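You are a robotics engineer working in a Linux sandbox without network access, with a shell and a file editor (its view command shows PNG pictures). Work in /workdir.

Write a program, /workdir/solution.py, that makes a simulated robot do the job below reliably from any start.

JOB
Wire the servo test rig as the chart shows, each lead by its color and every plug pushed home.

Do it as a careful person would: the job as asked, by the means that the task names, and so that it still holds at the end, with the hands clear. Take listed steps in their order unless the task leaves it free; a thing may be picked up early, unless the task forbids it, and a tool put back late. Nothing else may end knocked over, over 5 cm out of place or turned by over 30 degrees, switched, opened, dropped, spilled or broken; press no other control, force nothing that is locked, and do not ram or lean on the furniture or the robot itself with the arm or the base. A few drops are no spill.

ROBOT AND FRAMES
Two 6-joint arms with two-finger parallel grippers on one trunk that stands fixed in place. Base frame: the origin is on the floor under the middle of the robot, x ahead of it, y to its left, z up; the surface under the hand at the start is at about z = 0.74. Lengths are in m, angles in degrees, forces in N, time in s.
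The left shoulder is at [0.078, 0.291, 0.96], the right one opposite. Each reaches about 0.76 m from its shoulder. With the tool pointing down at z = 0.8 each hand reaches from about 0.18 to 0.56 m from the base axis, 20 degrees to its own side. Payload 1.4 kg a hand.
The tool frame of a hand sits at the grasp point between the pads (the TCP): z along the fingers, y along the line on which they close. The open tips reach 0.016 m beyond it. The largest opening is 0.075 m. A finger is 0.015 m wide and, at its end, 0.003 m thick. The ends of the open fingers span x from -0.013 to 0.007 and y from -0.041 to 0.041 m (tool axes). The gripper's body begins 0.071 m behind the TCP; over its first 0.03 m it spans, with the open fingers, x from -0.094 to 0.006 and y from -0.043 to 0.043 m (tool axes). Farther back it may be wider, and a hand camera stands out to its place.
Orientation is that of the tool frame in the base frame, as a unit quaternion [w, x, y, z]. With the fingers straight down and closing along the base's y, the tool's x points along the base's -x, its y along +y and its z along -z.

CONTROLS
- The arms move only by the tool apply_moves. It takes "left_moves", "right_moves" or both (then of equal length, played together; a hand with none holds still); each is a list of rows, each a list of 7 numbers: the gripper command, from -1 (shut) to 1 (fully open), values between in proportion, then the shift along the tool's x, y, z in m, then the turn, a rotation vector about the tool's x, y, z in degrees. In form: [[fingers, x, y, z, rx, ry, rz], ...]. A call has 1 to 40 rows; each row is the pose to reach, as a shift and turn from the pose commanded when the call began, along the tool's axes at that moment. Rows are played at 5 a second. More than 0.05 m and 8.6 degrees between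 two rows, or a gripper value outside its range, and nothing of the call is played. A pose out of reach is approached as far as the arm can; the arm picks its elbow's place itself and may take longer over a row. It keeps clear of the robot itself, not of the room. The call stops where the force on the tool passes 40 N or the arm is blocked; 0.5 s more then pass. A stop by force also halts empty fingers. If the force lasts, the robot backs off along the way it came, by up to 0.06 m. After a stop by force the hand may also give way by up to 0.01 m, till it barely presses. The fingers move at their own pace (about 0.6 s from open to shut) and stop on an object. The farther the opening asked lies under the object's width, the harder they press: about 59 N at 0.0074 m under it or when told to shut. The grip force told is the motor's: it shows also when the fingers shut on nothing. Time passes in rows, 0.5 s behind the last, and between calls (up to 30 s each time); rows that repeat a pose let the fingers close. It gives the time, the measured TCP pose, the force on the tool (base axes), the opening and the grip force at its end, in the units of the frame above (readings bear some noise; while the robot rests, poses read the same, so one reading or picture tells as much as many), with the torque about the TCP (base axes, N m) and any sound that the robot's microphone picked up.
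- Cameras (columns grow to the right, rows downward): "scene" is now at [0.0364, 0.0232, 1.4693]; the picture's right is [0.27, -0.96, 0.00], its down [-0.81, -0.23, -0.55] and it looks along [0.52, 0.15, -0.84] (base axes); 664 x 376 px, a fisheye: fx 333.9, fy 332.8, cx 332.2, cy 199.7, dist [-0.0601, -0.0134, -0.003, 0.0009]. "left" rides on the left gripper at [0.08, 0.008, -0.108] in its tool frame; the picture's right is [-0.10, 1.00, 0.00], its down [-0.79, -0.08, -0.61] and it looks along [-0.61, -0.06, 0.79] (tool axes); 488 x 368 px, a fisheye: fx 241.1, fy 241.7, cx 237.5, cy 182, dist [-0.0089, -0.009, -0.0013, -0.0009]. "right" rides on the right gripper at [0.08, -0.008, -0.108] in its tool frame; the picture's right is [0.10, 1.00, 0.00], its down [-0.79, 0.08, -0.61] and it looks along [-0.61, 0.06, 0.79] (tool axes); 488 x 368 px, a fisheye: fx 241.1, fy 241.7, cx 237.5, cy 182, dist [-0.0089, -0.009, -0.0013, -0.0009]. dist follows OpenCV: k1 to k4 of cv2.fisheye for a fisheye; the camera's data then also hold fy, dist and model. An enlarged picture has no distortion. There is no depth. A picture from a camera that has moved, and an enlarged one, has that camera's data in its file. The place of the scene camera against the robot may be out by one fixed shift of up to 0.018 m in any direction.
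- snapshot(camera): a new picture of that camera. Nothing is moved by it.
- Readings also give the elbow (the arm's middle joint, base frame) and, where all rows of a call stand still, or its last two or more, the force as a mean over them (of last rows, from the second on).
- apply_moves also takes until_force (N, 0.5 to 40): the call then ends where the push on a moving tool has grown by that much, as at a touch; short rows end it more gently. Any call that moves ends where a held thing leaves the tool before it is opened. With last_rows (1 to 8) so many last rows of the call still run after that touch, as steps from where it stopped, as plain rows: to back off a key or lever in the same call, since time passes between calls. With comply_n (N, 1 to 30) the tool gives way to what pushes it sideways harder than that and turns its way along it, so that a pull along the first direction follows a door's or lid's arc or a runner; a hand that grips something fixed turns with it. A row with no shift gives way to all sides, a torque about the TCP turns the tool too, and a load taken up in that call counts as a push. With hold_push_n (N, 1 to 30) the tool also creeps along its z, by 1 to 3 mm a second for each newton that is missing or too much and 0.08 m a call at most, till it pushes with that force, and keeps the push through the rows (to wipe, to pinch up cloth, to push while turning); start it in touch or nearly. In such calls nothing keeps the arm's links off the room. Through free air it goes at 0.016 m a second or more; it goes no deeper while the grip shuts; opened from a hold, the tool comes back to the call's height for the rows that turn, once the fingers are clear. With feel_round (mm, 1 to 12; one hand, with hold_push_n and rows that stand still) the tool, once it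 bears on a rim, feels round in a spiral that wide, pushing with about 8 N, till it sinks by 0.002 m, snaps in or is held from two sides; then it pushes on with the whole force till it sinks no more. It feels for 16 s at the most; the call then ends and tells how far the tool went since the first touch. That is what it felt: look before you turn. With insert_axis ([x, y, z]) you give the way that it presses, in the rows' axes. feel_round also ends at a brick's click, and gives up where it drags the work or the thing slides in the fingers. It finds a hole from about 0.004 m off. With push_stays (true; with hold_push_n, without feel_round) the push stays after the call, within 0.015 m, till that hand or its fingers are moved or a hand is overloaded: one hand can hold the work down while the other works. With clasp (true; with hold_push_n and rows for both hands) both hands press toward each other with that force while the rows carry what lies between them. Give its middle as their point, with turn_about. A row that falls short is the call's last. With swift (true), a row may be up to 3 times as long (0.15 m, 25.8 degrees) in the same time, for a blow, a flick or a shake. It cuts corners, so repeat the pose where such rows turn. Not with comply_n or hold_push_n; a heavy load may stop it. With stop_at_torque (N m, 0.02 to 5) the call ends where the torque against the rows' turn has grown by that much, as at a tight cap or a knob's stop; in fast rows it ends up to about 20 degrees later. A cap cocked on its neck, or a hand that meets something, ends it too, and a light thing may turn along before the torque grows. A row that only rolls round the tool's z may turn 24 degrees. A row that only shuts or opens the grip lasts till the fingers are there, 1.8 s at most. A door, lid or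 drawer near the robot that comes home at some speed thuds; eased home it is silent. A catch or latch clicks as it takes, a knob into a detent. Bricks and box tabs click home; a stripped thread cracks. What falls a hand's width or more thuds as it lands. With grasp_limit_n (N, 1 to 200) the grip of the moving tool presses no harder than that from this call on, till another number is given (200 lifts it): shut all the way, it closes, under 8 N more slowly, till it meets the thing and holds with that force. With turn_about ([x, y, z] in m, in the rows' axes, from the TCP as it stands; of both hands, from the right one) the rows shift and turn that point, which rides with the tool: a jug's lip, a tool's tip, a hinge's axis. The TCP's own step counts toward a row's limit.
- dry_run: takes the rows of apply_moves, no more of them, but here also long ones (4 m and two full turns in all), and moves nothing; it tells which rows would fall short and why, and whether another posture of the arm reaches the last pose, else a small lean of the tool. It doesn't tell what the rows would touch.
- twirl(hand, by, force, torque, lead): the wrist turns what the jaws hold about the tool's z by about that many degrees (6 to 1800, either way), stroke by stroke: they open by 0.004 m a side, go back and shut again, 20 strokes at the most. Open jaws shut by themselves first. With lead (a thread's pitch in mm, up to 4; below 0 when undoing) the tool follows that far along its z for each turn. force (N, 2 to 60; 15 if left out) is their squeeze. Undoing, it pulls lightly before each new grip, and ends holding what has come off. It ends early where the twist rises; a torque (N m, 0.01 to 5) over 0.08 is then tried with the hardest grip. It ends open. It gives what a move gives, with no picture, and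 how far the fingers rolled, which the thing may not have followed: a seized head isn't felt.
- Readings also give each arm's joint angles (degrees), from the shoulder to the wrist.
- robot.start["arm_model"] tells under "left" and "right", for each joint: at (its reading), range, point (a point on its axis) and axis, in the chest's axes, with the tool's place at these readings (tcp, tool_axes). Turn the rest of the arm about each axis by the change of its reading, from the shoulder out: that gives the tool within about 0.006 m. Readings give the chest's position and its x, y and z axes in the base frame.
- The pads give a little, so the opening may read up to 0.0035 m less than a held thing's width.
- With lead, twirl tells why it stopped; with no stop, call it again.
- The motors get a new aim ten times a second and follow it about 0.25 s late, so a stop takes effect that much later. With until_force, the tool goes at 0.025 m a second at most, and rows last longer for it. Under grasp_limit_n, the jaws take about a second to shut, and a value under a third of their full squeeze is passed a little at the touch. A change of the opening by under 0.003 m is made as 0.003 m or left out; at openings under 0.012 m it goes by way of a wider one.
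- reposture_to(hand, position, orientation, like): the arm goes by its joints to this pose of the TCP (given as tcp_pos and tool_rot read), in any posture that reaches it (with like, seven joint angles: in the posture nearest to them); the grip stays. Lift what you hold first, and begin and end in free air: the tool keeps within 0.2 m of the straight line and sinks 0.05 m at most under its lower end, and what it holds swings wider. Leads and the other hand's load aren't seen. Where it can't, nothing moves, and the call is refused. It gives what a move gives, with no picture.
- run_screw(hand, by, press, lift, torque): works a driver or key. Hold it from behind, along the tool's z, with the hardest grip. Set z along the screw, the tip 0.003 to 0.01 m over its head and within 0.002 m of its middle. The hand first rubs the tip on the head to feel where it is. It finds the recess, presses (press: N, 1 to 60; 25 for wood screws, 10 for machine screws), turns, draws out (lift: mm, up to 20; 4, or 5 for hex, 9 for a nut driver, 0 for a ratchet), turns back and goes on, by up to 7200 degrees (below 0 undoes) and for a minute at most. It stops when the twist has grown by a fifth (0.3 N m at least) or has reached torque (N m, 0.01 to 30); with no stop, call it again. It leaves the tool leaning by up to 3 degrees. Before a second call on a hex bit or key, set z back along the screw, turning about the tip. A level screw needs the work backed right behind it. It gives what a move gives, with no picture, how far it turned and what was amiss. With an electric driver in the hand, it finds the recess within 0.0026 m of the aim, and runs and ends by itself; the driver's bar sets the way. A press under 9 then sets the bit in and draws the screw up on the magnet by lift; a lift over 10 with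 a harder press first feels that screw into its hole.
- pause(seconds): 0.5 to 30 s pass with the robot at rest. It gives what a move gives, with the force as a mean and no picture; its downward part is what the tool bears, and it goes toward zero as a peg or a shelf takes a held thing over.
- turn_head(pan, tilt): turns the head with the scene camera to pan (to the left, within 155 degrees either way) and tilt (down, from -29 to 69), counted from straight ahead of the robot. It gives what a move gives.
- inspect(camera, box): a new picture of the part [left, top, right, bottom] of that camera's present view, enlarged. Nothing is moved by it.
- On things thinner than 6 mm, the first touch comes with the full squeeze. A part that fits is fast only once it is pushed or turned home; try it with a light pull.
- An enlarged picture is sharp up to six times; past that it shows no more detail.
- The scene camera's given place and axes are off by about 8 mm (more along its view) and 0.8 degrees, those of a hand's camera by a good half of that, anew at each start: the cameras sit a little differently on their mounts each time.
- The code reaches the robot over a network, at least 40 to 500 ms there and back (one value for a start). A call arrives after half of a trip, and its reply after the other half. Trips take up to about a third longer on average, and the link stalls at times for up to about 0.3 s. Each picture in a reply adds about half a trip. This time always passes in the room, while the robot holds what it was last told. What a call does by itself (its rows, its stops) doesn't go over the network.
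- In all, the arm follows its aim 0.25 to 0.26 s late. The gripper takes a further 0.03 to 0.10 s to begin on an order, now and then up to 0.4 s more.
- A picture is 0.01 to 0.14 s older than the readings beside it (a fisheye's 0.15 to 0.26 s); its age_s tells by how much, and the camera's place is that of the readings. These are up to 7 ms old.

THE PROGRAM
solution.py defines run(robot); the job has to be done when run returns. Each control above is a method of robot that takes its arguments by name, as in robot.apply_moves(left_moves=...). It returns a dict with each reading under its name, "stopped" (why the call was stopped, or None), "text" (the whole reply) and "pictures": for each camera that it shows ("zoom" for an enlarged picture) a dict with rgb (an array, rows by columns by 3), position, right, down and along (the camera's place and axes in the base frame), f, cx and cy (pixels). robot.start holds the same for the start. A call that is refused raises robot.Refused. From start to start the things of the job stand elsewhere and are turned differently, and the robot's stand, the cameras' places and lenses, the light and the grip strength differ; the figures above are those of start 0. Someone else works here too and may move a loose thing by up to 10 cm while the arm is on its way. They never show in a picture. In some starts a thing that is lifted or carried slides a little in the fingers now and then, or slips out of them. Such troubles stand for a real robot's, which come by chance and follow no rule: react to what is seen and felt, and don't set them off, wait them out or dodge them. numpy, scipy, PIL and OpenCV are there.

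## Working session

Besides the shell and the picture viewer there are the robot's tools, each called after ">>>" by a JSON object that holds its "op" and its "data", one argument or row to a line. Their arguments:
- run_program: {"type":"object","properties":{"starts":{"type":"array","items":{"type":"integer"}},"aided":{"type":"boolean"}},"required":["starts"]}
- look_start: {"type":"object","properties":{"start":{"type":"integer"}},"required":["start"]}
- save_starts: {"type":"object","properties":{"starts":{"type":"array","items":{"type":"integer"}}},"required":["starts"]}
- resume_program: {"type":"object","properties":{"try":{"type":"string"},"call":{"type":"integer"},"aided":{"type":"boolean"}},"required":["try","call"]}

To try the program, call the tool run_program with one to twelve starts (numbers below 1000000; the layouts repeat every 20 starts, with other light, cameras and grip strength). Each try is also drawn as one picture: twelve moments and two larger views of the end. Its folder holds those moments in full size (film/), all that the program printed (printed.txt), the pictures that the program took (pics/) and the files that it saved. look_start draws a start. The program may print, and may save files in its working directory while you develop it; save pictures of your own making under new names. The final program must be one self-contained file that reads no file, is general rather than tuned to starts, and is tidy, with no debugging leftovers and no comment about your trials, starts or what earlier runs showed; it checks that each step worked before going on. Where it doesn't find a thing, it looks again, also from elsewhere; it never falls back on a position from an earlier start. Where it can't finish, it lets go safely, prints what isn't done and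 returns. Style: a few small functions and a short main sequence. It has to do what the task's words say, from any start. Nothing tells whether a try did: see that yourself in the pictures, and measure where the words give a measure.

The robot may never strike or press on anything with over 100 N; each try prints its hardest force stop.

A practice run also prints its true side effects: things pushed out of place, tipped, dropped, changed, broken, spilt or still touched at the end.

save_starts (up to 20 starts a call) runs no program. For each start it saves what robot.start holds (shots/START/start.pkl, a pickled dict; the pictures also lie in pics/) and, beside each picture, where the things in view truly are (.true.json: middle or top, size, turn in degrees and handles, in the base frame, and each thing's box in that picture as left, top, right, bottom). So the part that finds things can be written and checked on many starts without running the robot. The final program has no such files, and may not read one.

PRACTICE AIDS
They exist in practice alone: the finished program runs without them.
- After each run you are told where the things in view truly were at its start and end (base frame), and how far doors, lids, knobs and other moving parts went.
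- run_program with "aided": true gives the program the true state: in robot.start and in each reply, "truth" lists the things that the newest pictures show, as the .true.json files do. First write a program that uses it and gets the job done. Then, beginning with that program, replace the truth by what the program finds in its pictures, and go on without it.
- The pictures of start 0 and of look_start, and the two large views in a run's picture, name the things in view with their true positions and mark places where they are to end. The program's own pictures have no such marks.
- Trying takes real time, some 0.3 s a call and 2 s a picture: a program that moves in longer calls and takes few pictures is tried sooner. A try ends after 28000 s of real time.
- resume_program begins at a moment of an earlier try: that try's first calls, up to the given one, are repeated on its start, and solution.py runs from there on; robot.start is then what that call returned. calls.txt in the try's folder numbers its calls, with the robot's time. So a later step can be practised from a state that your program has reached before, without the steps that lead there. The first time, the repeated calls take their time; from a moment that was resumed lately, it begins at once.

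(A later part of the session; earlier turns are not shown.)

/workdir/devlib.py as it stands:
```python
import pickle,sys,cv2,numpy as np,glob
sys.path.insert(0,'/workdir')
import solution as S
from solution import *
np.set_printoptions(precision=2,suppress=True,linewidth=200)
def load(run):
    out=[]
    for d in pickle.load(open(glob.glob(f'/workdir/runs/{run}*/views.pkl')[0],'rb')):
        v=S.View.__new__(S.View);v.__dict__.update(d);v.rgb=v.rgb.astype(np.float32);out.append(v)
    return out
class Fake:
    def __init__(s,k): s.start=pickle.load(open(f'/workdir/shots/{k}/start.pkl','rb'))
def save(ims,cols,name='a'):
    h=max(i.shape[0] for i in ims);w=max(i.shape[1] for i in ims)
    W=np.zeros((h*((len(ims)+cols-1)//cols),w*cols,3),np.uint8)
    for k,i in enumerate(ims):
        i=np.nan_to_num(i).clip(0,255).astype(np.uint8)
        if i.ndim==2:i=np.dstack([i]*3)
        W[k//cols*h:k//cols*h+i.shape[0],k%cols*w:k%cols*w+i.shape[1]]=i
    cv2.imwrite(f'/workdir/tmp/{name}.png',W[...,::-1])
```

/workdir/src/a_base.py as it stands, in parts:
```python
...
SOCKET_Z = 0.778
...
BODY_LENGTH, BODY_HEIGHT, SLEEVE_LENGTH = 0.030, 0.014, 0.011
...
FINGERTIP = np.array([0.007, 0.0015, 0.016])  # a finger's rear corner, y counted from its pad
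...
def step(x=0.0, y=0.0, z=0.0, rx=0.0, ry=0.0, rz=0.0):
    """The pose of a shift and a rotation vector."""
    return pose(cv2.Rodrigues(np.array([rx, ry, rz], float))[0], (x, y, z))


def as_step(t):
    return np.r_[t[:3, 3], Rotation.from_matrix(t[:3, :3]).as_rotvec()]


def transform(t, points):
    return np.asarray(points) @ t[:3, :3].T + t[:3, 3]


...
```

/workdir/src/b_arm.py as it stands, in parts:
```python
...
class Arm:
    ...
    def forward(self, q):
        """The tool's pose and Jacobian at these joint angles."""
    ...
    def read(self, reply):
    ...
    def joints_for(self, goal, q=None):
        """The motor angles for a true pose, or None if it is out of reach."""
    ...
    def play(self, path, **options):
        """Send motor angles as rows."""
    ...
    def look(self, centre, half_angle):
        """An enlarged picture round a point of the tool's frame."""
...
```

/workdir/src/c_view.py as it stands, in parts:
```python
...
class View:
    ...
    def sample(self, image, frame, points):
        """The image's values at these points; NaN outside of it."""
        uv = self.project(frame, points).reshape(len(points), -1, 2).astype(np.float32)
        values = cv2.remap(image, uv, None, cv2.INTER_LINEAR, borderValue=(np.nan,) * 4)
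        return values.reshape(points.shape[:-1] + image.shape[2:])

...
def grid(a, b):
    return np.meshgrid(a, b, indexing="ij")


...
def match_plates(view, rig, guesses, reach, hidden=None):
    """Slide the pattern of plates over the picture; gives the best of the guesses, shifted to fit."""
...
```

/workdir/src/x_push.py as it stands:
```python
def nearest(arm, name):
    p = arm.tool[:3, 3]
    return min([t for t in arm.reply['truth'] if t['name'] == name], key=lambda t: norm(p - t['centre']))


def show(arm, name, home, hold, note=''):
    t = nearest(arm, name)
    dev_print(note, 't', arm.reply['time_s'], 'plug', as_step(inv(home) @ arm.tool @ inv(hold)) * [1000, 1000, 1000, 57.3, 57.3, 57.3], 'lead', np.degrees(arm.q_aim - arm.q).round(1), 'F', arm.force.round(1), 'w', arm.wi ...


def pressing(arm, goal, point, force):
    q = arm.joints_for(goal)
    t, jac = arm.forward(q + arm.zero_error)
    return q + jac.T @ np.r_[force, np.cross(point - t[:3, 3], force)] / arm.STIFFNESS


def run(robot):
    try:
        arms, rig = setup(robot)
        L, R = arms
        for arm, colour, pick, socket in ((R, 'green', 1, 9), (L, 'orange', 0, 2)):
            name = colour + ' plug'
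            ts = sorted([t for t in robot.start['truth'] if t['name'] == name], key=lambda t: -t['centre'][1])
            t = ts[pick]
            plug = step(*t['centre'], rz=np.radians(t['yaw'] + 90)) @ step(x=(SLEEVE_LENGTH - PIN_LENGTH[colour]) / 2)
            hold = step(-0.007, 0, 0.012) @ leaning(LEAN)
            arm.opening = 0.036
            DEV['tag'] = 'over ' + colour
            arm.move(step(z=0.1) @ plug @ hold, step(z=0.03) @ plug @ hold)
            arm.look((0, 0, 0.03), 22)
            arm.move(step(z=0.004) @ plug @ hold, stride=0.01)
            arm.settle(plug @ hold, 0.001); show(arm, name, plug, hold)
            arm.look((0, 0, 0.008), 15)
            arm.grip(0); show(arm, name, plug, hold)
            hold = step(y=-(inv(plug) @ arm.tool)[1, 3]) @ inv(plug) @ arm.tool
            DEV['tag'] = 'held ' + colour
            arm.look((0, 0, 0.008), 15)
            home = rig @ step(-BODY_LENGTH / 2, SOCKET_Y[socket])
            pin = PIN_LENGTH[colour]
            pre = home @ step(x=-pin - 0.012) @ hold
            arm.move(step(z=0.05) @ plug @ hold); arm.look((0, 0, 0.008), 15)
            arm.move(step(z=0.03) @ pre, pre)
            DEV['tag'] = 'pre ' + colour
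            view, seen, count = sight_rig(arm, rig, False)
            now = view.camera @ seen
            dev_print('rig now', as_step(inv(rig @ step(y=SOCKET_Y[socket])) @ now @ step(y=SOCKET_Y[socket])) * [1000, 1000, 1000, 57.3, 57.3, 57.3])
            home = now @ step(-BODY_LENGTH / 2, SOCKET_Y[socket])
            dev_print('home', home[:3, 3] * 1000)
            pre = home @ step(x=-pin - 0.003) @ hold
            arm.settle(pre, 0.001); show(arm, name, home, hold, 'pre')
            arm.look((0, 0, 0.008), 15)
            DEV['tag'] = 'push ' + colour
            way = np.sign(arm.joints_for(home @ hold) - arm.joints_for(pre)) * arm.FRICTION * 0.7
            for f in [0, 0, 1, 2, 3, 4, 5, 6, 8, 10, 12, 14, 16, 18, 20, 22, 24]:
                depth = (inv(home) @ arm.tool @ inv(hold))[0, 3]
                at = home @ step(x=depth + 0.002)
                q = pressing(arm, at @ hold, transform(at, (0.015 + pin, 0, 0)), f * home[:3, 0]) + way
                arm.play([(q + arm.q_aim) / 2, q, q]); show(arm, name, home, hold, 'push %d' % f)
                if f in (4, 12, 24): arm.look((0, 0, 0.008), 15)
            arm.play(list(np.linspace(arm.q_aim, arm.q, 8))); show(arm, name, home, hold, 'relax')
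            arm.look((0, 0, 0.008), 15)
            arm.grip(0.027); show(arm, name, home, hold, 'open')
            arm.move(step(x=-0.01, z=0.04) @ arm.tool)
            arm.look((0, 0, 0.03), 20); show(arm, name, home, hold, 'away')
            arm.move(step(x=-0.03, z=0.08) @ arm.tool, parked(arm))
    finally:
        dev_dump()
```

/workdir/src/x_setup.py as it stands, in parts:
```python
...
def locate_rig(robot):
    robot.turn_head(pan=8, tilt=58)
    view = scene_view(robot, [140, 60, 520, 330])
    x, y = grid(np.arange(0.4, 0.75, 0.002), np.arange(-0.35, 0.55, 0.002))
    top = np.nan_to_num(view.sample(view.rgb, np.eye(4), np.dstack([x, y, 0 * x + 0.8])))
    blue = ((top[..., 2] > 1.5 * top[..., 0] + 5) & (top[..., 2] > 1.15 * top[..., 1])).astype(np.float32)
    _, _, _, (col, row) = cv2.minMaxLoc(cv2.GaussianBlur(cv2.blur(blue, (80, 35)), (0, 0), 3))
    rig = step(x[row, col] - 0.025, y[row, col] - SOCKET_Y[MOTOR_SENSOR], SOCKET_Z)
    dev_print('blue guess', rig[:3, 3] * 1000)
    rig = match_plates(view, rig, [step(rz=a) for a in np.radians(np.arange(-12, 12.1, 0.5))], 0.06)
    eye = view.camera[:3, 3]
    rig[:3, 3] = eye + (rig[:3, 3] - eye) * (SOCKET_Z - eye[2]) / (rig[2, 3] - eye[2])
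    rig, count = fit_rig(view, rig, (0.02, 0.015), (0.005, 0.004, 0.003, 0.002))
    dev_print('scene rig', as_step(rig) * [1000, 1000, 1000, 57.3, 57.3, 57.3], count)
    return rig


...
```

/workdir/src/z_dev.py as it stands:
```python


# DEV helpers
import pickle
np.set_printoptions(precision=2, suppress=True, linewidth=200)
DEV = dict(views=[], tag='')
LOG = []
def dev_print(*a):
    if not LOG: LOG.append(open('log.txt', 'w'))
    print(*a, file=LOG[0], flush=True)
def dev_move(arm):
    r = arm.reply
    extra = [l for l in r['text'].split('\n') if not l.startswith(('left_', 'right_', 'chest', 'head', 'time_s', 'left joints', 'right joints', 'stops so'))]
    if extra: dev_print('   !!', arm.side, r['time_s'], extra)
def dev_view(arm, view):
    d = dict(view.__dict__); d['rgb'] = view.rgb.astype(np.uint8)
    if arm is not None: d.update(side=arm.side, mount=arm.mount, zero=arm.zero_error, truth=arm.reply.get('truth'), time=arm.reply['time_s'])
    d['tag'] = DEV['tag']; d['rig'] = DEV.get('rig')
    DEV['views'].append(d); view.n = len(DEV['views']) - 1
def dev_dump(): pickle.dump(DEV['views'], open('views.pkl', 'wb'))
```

View /workdir/tmp/a.png

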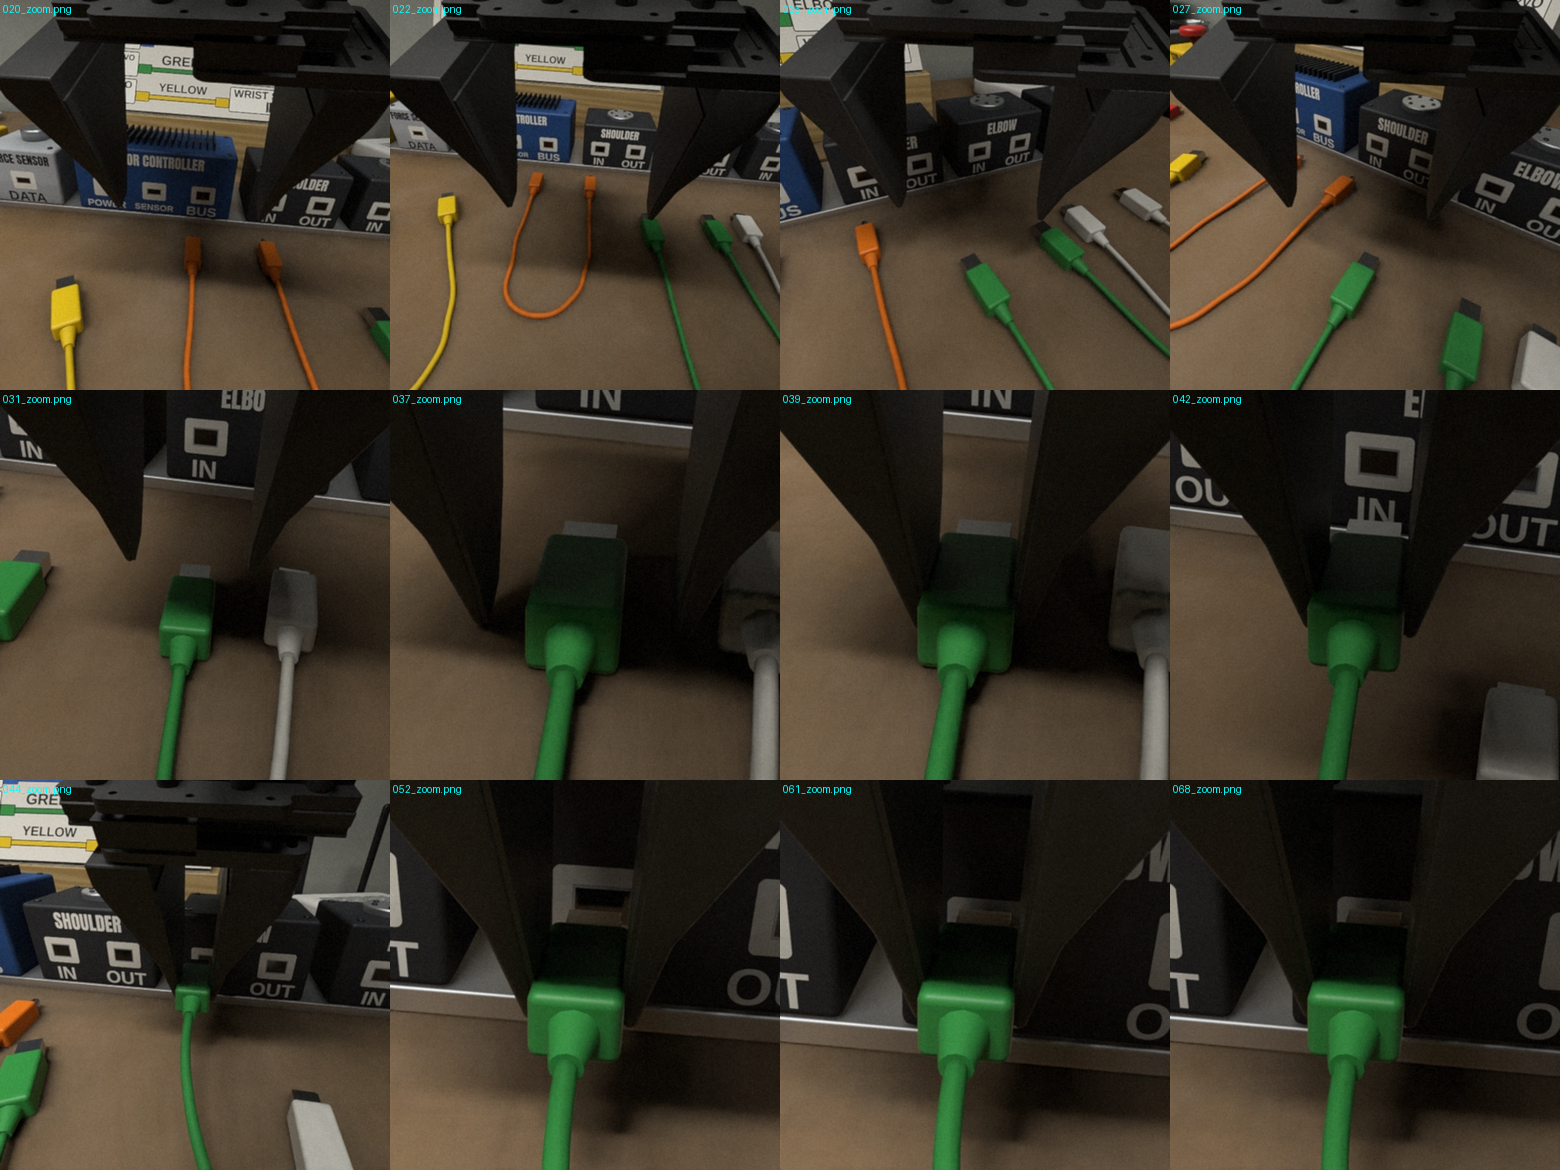

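```bash
cd /workdir
grep -v settle runs/008_start0/log.txt | head -30; python3 - <<'E'
import sys; sys.path.insert(0,'/workdir')
from devlib import *
V=load('008')
ims=[]
for k in (1,5):
    views=V[k:k+4]; view=views[0]
    for src in ([views[1].rgb.max(2)], [v.rgb.max(2) for v in views]):
      light=np.max(src,axis=0)
      for side in (1,-1):
        middle = side * (view.width / 2 + FINGERTIP[1])
        z, y = grid(np.arange(-0.014, 0.030, 0.0001), middle + np.arange(-0.016, 0.016, 0.0001))
        patch = view.sample(light, view.tool, np.dstack([FINGERTIP[0] + 0 * y, y, z]))*1.8
        patch[::50,::2]=255; patch[::2,10::50]=255
        ims.append(patch)
save(ims,4)
E
```

```text
blue guess [555.   46.5 778. ]
   rig fit 39 53 med 0.347 bias -0.80
scene rig [514.43  80.24 785.15   1.29   9.82   1.61] 39
   rig fit 26 44 med 0.145 bias -0.08
   learnt [0.51 0.05 0.78] 1.764430939462935 [ 0.  -0.5 -0.3  0.2 -1.3  0.3 -0.  -0.  -0.   0.   0.  -0. ] 
 [[-0.   0.  -0.2  0.1 -0.3 -0. ]]
   rig fit 36 48 med 0.159 bias -0.03
   learnt [0.52 0.05 0.78] 3.5788505509709077 [ 0.  -0.  -0.5 -0.5  0.3  2.1 -0.  -0.  -0.   0.   0.   0. ] 
 [[-0.5  0.2  1.   0.4 -2.4  0.7]
 [ 0.5 -0.2 -2.6 -0.4  0.1 -0.4]]
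   rig fit 36 38 med 0.076 bias 0.09
   learnt [0.52 0.05 0.78] 0.9940064281685322 [ 0.  -0.2 -0.3 -1.   0.8  1.2  0.   0.  -0.  -0.   0.   0. ] 
 [[-0.3  1.6  2.9  1.3 -3.5  4. ]
 [-1.1 -0.4 -0.2  0.3 -1.   2.8]
 [14.3 -0.6 -3.9 -1.7  0.6 -0.8]]
   rig fit 31 33 med 0.079 bias 0.13
   tip 26.043844 104.57654 182 0.0431763736263735 0.016399999999999956
   tip 27.175323 118.059425 168 -0.03593333333333345 0.01719999999999996
   mount shift [-1.14 -3.68  1.08]
   learnt [0.51 0.05 0.78] -2.005655695453115 [ 0.  -1.2  0.2 -0.6  0.2 -1.7  0.  -0.  -0.  -0.   0.   0. ] 
 [[-2.8  4.   5.8  2.7 -3.1  4.3]
 [-6.4 -3.1  0.1  1.2 -0.3  3. ]
 [ 5.5 -1.2 -0.7 -1.4  0.2 -0.8]
 [ 2.9  1.1 -1.1 -0.6  0.6  0.3]]
   rig fit 54 56 med 0.068 bias 0.26
   learnt [0.51 0.05 0.78] -1.2005622435988919 [ 0.2 -1.1  0.1 -0.5  0.3 -0.9  0.3  0.1  0.   0.7  2.   1. ] 
 [[-4.3  3.6  5.7  2.3 -3.1  4. ]
 [-7.1 -2.   0.2  0.9 -0.4  2.7]
 [ 5.6 -1.  -1.  -1.6  0.4 -1. ]
 [ 3.4  1.2 -1.  -0.7  0.5  0.1]
```

View /workdir/tmp/a.png

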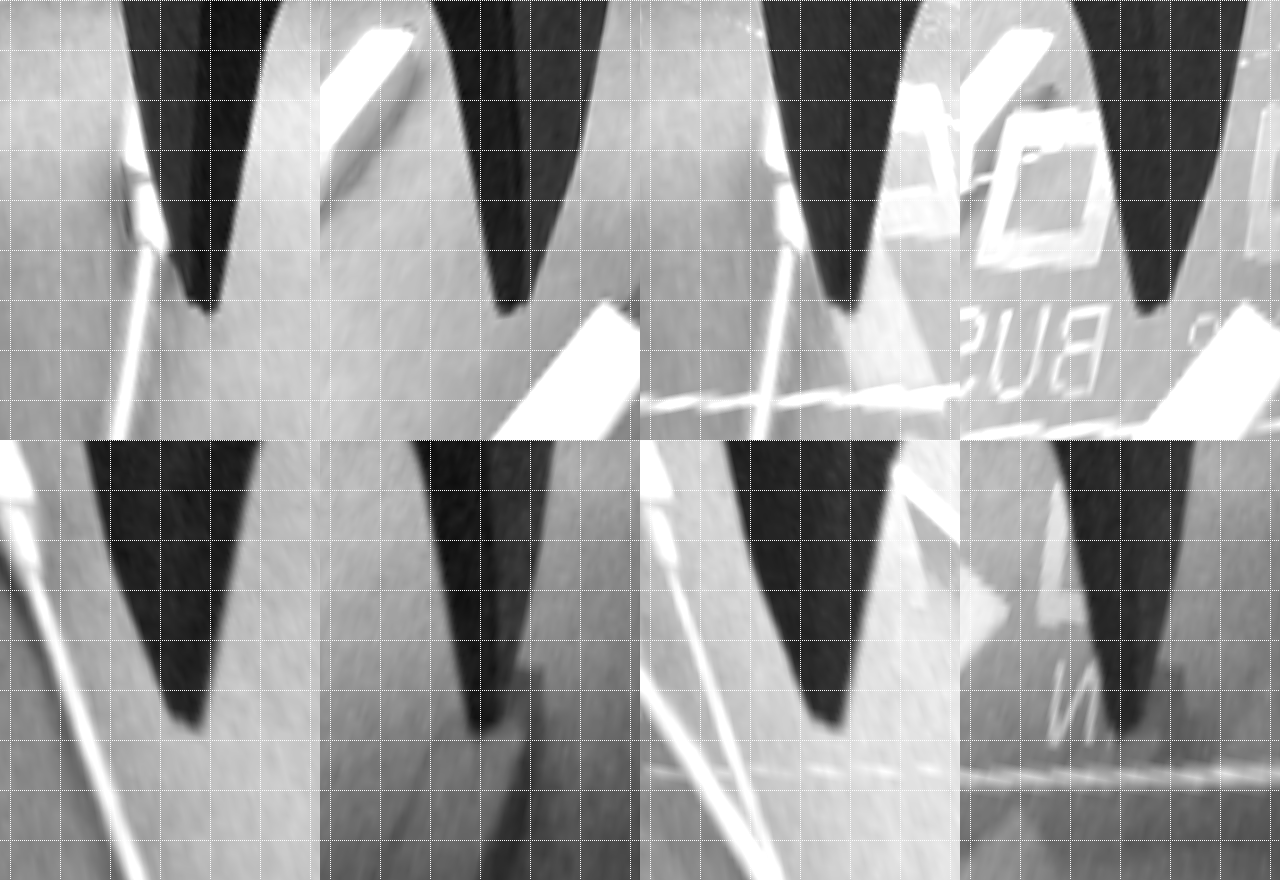

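```bash
cd /workdir && python3 - <<'E'
s=open('src/x_setup.py').read()
s=s.replace('''    rig = match_plates(view, rig, [step(rz=a) for a in np.radians(np.arange(-12, 12.1, 0.5))], 0.06)
    eye = view.camera[:3, 3]
    rig[:3, 3] = eye + (rig[:3, 3] - eye) * (SOCKET_Z - eye[2]) / (rig[2, 3] - eye[2])
''','''    ray = rig[:3, 3] - view.camera[:3, 3]
    guesses = [step(*ray * s, rz=a) for s in np.arange(-0.04, 0.041, 0.008) for a in np.radians(np.arange(-10, 10.1, 0.5))]
    rig = match_plates(view, rig, guesses, 0.035)
''')
open('src/x_setup.py','w').write(s)
s=open('src/x_push.py').read()
a=s.index("            pre = home @ step(x=-pin - 0.003) @ hold\n            arm.settle")
b=s.index("            arm.play(list(np.linspace(arm.q_aim, arm.q, 8)))")
s=s[:a]+'''            t = nearest(arm, name)
            believed = arm.tool @ inv(hold) @ step(x=-(SLEEVE_LENGTH - pin) / 2)
            offset = believed[:3, 3] - t['centre']
            dev_print('offset', offset * 1000)
            if colour == 'green':
                home = step(*np.array([0.493 + 0.012, -0.175, 0.7765]) + offset - home[:3, 3]) @ home
            DEV['tag'] = 'scan ' + colour
            trials = [(0, z) for z in (-4, -3, -2, -1, 0, 1, 2, 3, 4)] + [(y, 0) for y in (-3, -2, -1, 1, 2, 3)] + [(0, 0)]
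            learnt = None
            for dy, dz in trials:
                mouth = home @ step(-pin, dy / 1000, dz / 1000)
                want = arm.joints_for(mouth @ hold)
                back = arm.joints_for(mouth @ step(x=-0.025) @ hold) - want
                way = -np.sign(back)
                back = -way * np.maximum(abs(back), np.radians(1.0))
                short = np.radians([0, 0, 0, 1.5, 0, 0])
                if learnt is None: learnt = way * arm.FRICTION * 0.7
                for k in range(6):
                    start, end = want + short + back - learnt, want + short + learnt
                    arm.play([(arm.q_aim + start) / 2, start, start] + list(np.linspace(start, end, 6)[1:]))
                    error = want + short - arm.q
                    tip = as_step(inv(mouth) @ arm.tool @ inv(hold) @ step(x=0.015 + pin))[:3] - (0.015 + pin, 0, 0)
                    arc = (inv(mouth)[:3, :3] @ arm.forward(arm.q + arm.zero_error)[1][:3, 3])
                    hit = tip - arc * tip[0] / arc[0]
                    dev_print('  ilc', np.degrees(error), 'tip', tip * 1000, 'hit', hit[1:] * 1000)
                    learnt = learnt + 0.8 * error
                    if norm(hit[1:]) < 0.0004: break
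                show(arm, name, home, hold, 'pre %d %d' % (dy, dz))
                base = arm.q.copy()
                for f in (0.5, 2, 4):
                    q = arm.q.copy(); q[3] = min(q[3], want[3])
                    tt, jac = arm.forward(q + arm.zero_error)
                    q = q + jac[:3].T @ (f * home[:3, 0]) / arm.STIFFNESS - np.radians([0, 0, 0, 0.7, 0, 0])
                    arm.play(list(np.linspace(arm.q_aim, q, 4)[1:])); show(arm, name, home, hold, '     f %.1f' % f)
                arm.look((0, 0, 0.008), 15)
                if (dy, dz) != trials[-1] or len(trials) == 0 or (dy, dz, 0) == (0, 0, 0) and DEV.setdefault('first', 0) == 0:
                    if (dy, dz) == (0, 0): DEV['first'] = 1
                    q = base + np.radians([0, 0, 0, 2.5, 0, 0])
                    arm.play(list(np.linspace(arm.q_aim, q, 4)[1:])); show(arm, name, home, hold, '     back')
            DEV['tag'] = 'push ' + colour
            for f in [5, 6, 8, 10, 12, 14, 16, 16]:
                now = as_step(inv(home) @ arm.tool @ inv(hold))
                at = home @ step(now[0] + 0.001, now[1], now[2])
                q = pressing(arm, at @ hold, transform(at, (0.015 + pin, 0, 0)), f * home[:3, 0])
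                arm.play([(q + arm.q_aim) / 2, q, q]); show(arm, name, home, hold, 'push %d' % f)
                if f in (8, 16): arm.look((0, 0, 0.008), 15)
'''+s[b:]
s=s.replace("((R, 'green', 1, 9), (L, 'orange', 0, 2))","((R, 'green', 1, 9),)")
open('src/x_scan.py','w').write(s)
E
cat src/a_base.py src/b_arm.py src/c_view.py src/d_cal.py src/z_dev.py src/x_setup.py src/x_scan.py > solution.py
```

```text
(no output)
```

>>> {"op": "run_program", "data": {
  "starts": [0],
  "aided": true
}}

```text
start 0: the program crashed; ended at 372 s after 206 calls; force stops 0; side effects: rig green lead b is still touched; picture: runs/009_start0/film.png
truly, at the start (base frame, m): red lead middle [0.355, 0.222, 0.748]; red plug middle [0.423, 0.296, 0.747], turned -60.0 degrees; red plug middle [0.457, 0.238, 0.747], turned -60.0 degrees; orange lead middle [0.37, -0.027, 0.743]; orange plug middle [0.468, 0.011, 0.747], turned -88.0 degrees; orange plug middle [0.47, -0.057, 0.747], turned -88.0 degrees; white lead middle [0.321, -0.261, 0.743]; white plug middle [0.419, -0.229, 0.747], turned -91.0 degrees; white plug middle [0.418, -0.297, 0.747], turned -91.0 degrees; blue lead middle [0.247, 0.269, 0.743]; blue plug middle [0.335, 0.328, 0.747], turned -75.0 degrees; blue plug middle [0.352, 0.262, 0.747], turned -75.0 degrees; green lead middle [0.305, -0.17, 0.743]; green plug middle [0.401, -0.125, 0.747], turned -84.0 degrees; green plug middle [0.408, -0.193, 0.747], turned -84.0 degrees; yellow lead middle [0.3, 0.074, 0.743]
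truly, at the end (base frame, m): red lead middle [0.355, 0.222, 0.748]; red plug middle [0.423, 0.296, 0.747], turned -60.0 degrees; red plug middle [0.457, 0.238, 0.747], turned -60.0 degrees; orange lead middle [0.37, -0.027, 0.743]; orange plug middle [0.468, 0.011, 0.747], turned -88.0 degrees; orange plug middle [0.47, -0.057, 0.747], turned -88.0 degrees; white lead middle [0.321, -0.261, 0.743]; white plug middle [0.419, -0.229, 0.747], turned -91.0 degrees; white plug middle [0.418, -0.297, 0.747], turned -91.0 degrees; blue lead middle [0.247, 0.269, 0.743]; blue plug middle [0.335, 0.328, 0.747], turned -75.0 degrees; blue plug middle [0.352, 0.262, 0.747], turned -75.0 degrees; green lead middle [0.382, -0.155, 0.752]; green plug middle [0.447, -0.078, 0.747], turned -71.0 degrees; green plug middle [0.502, -0.175, 0.776], turned -91.0 degrees; yellow lead middle [0.3, 0.074, 0.743]
Traceback (most recent call last):
  File "solution.py", line 571, in run
    arm.play([(q + arm.q_aim) / 2, q, q]); show(arm, name, home, hold, 'push %d' % f)
    ~~~~~~~~^^^^^^^^^^^^^^^^^^^^^^^^^^^^^
  File "solution.py", line 153, in play
    raise Setback(self.reply["stopped"])
<run_path>.Setback: stopped in row 3 (right hand): the arm was blocked; the commanded pose is now the measured one
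```

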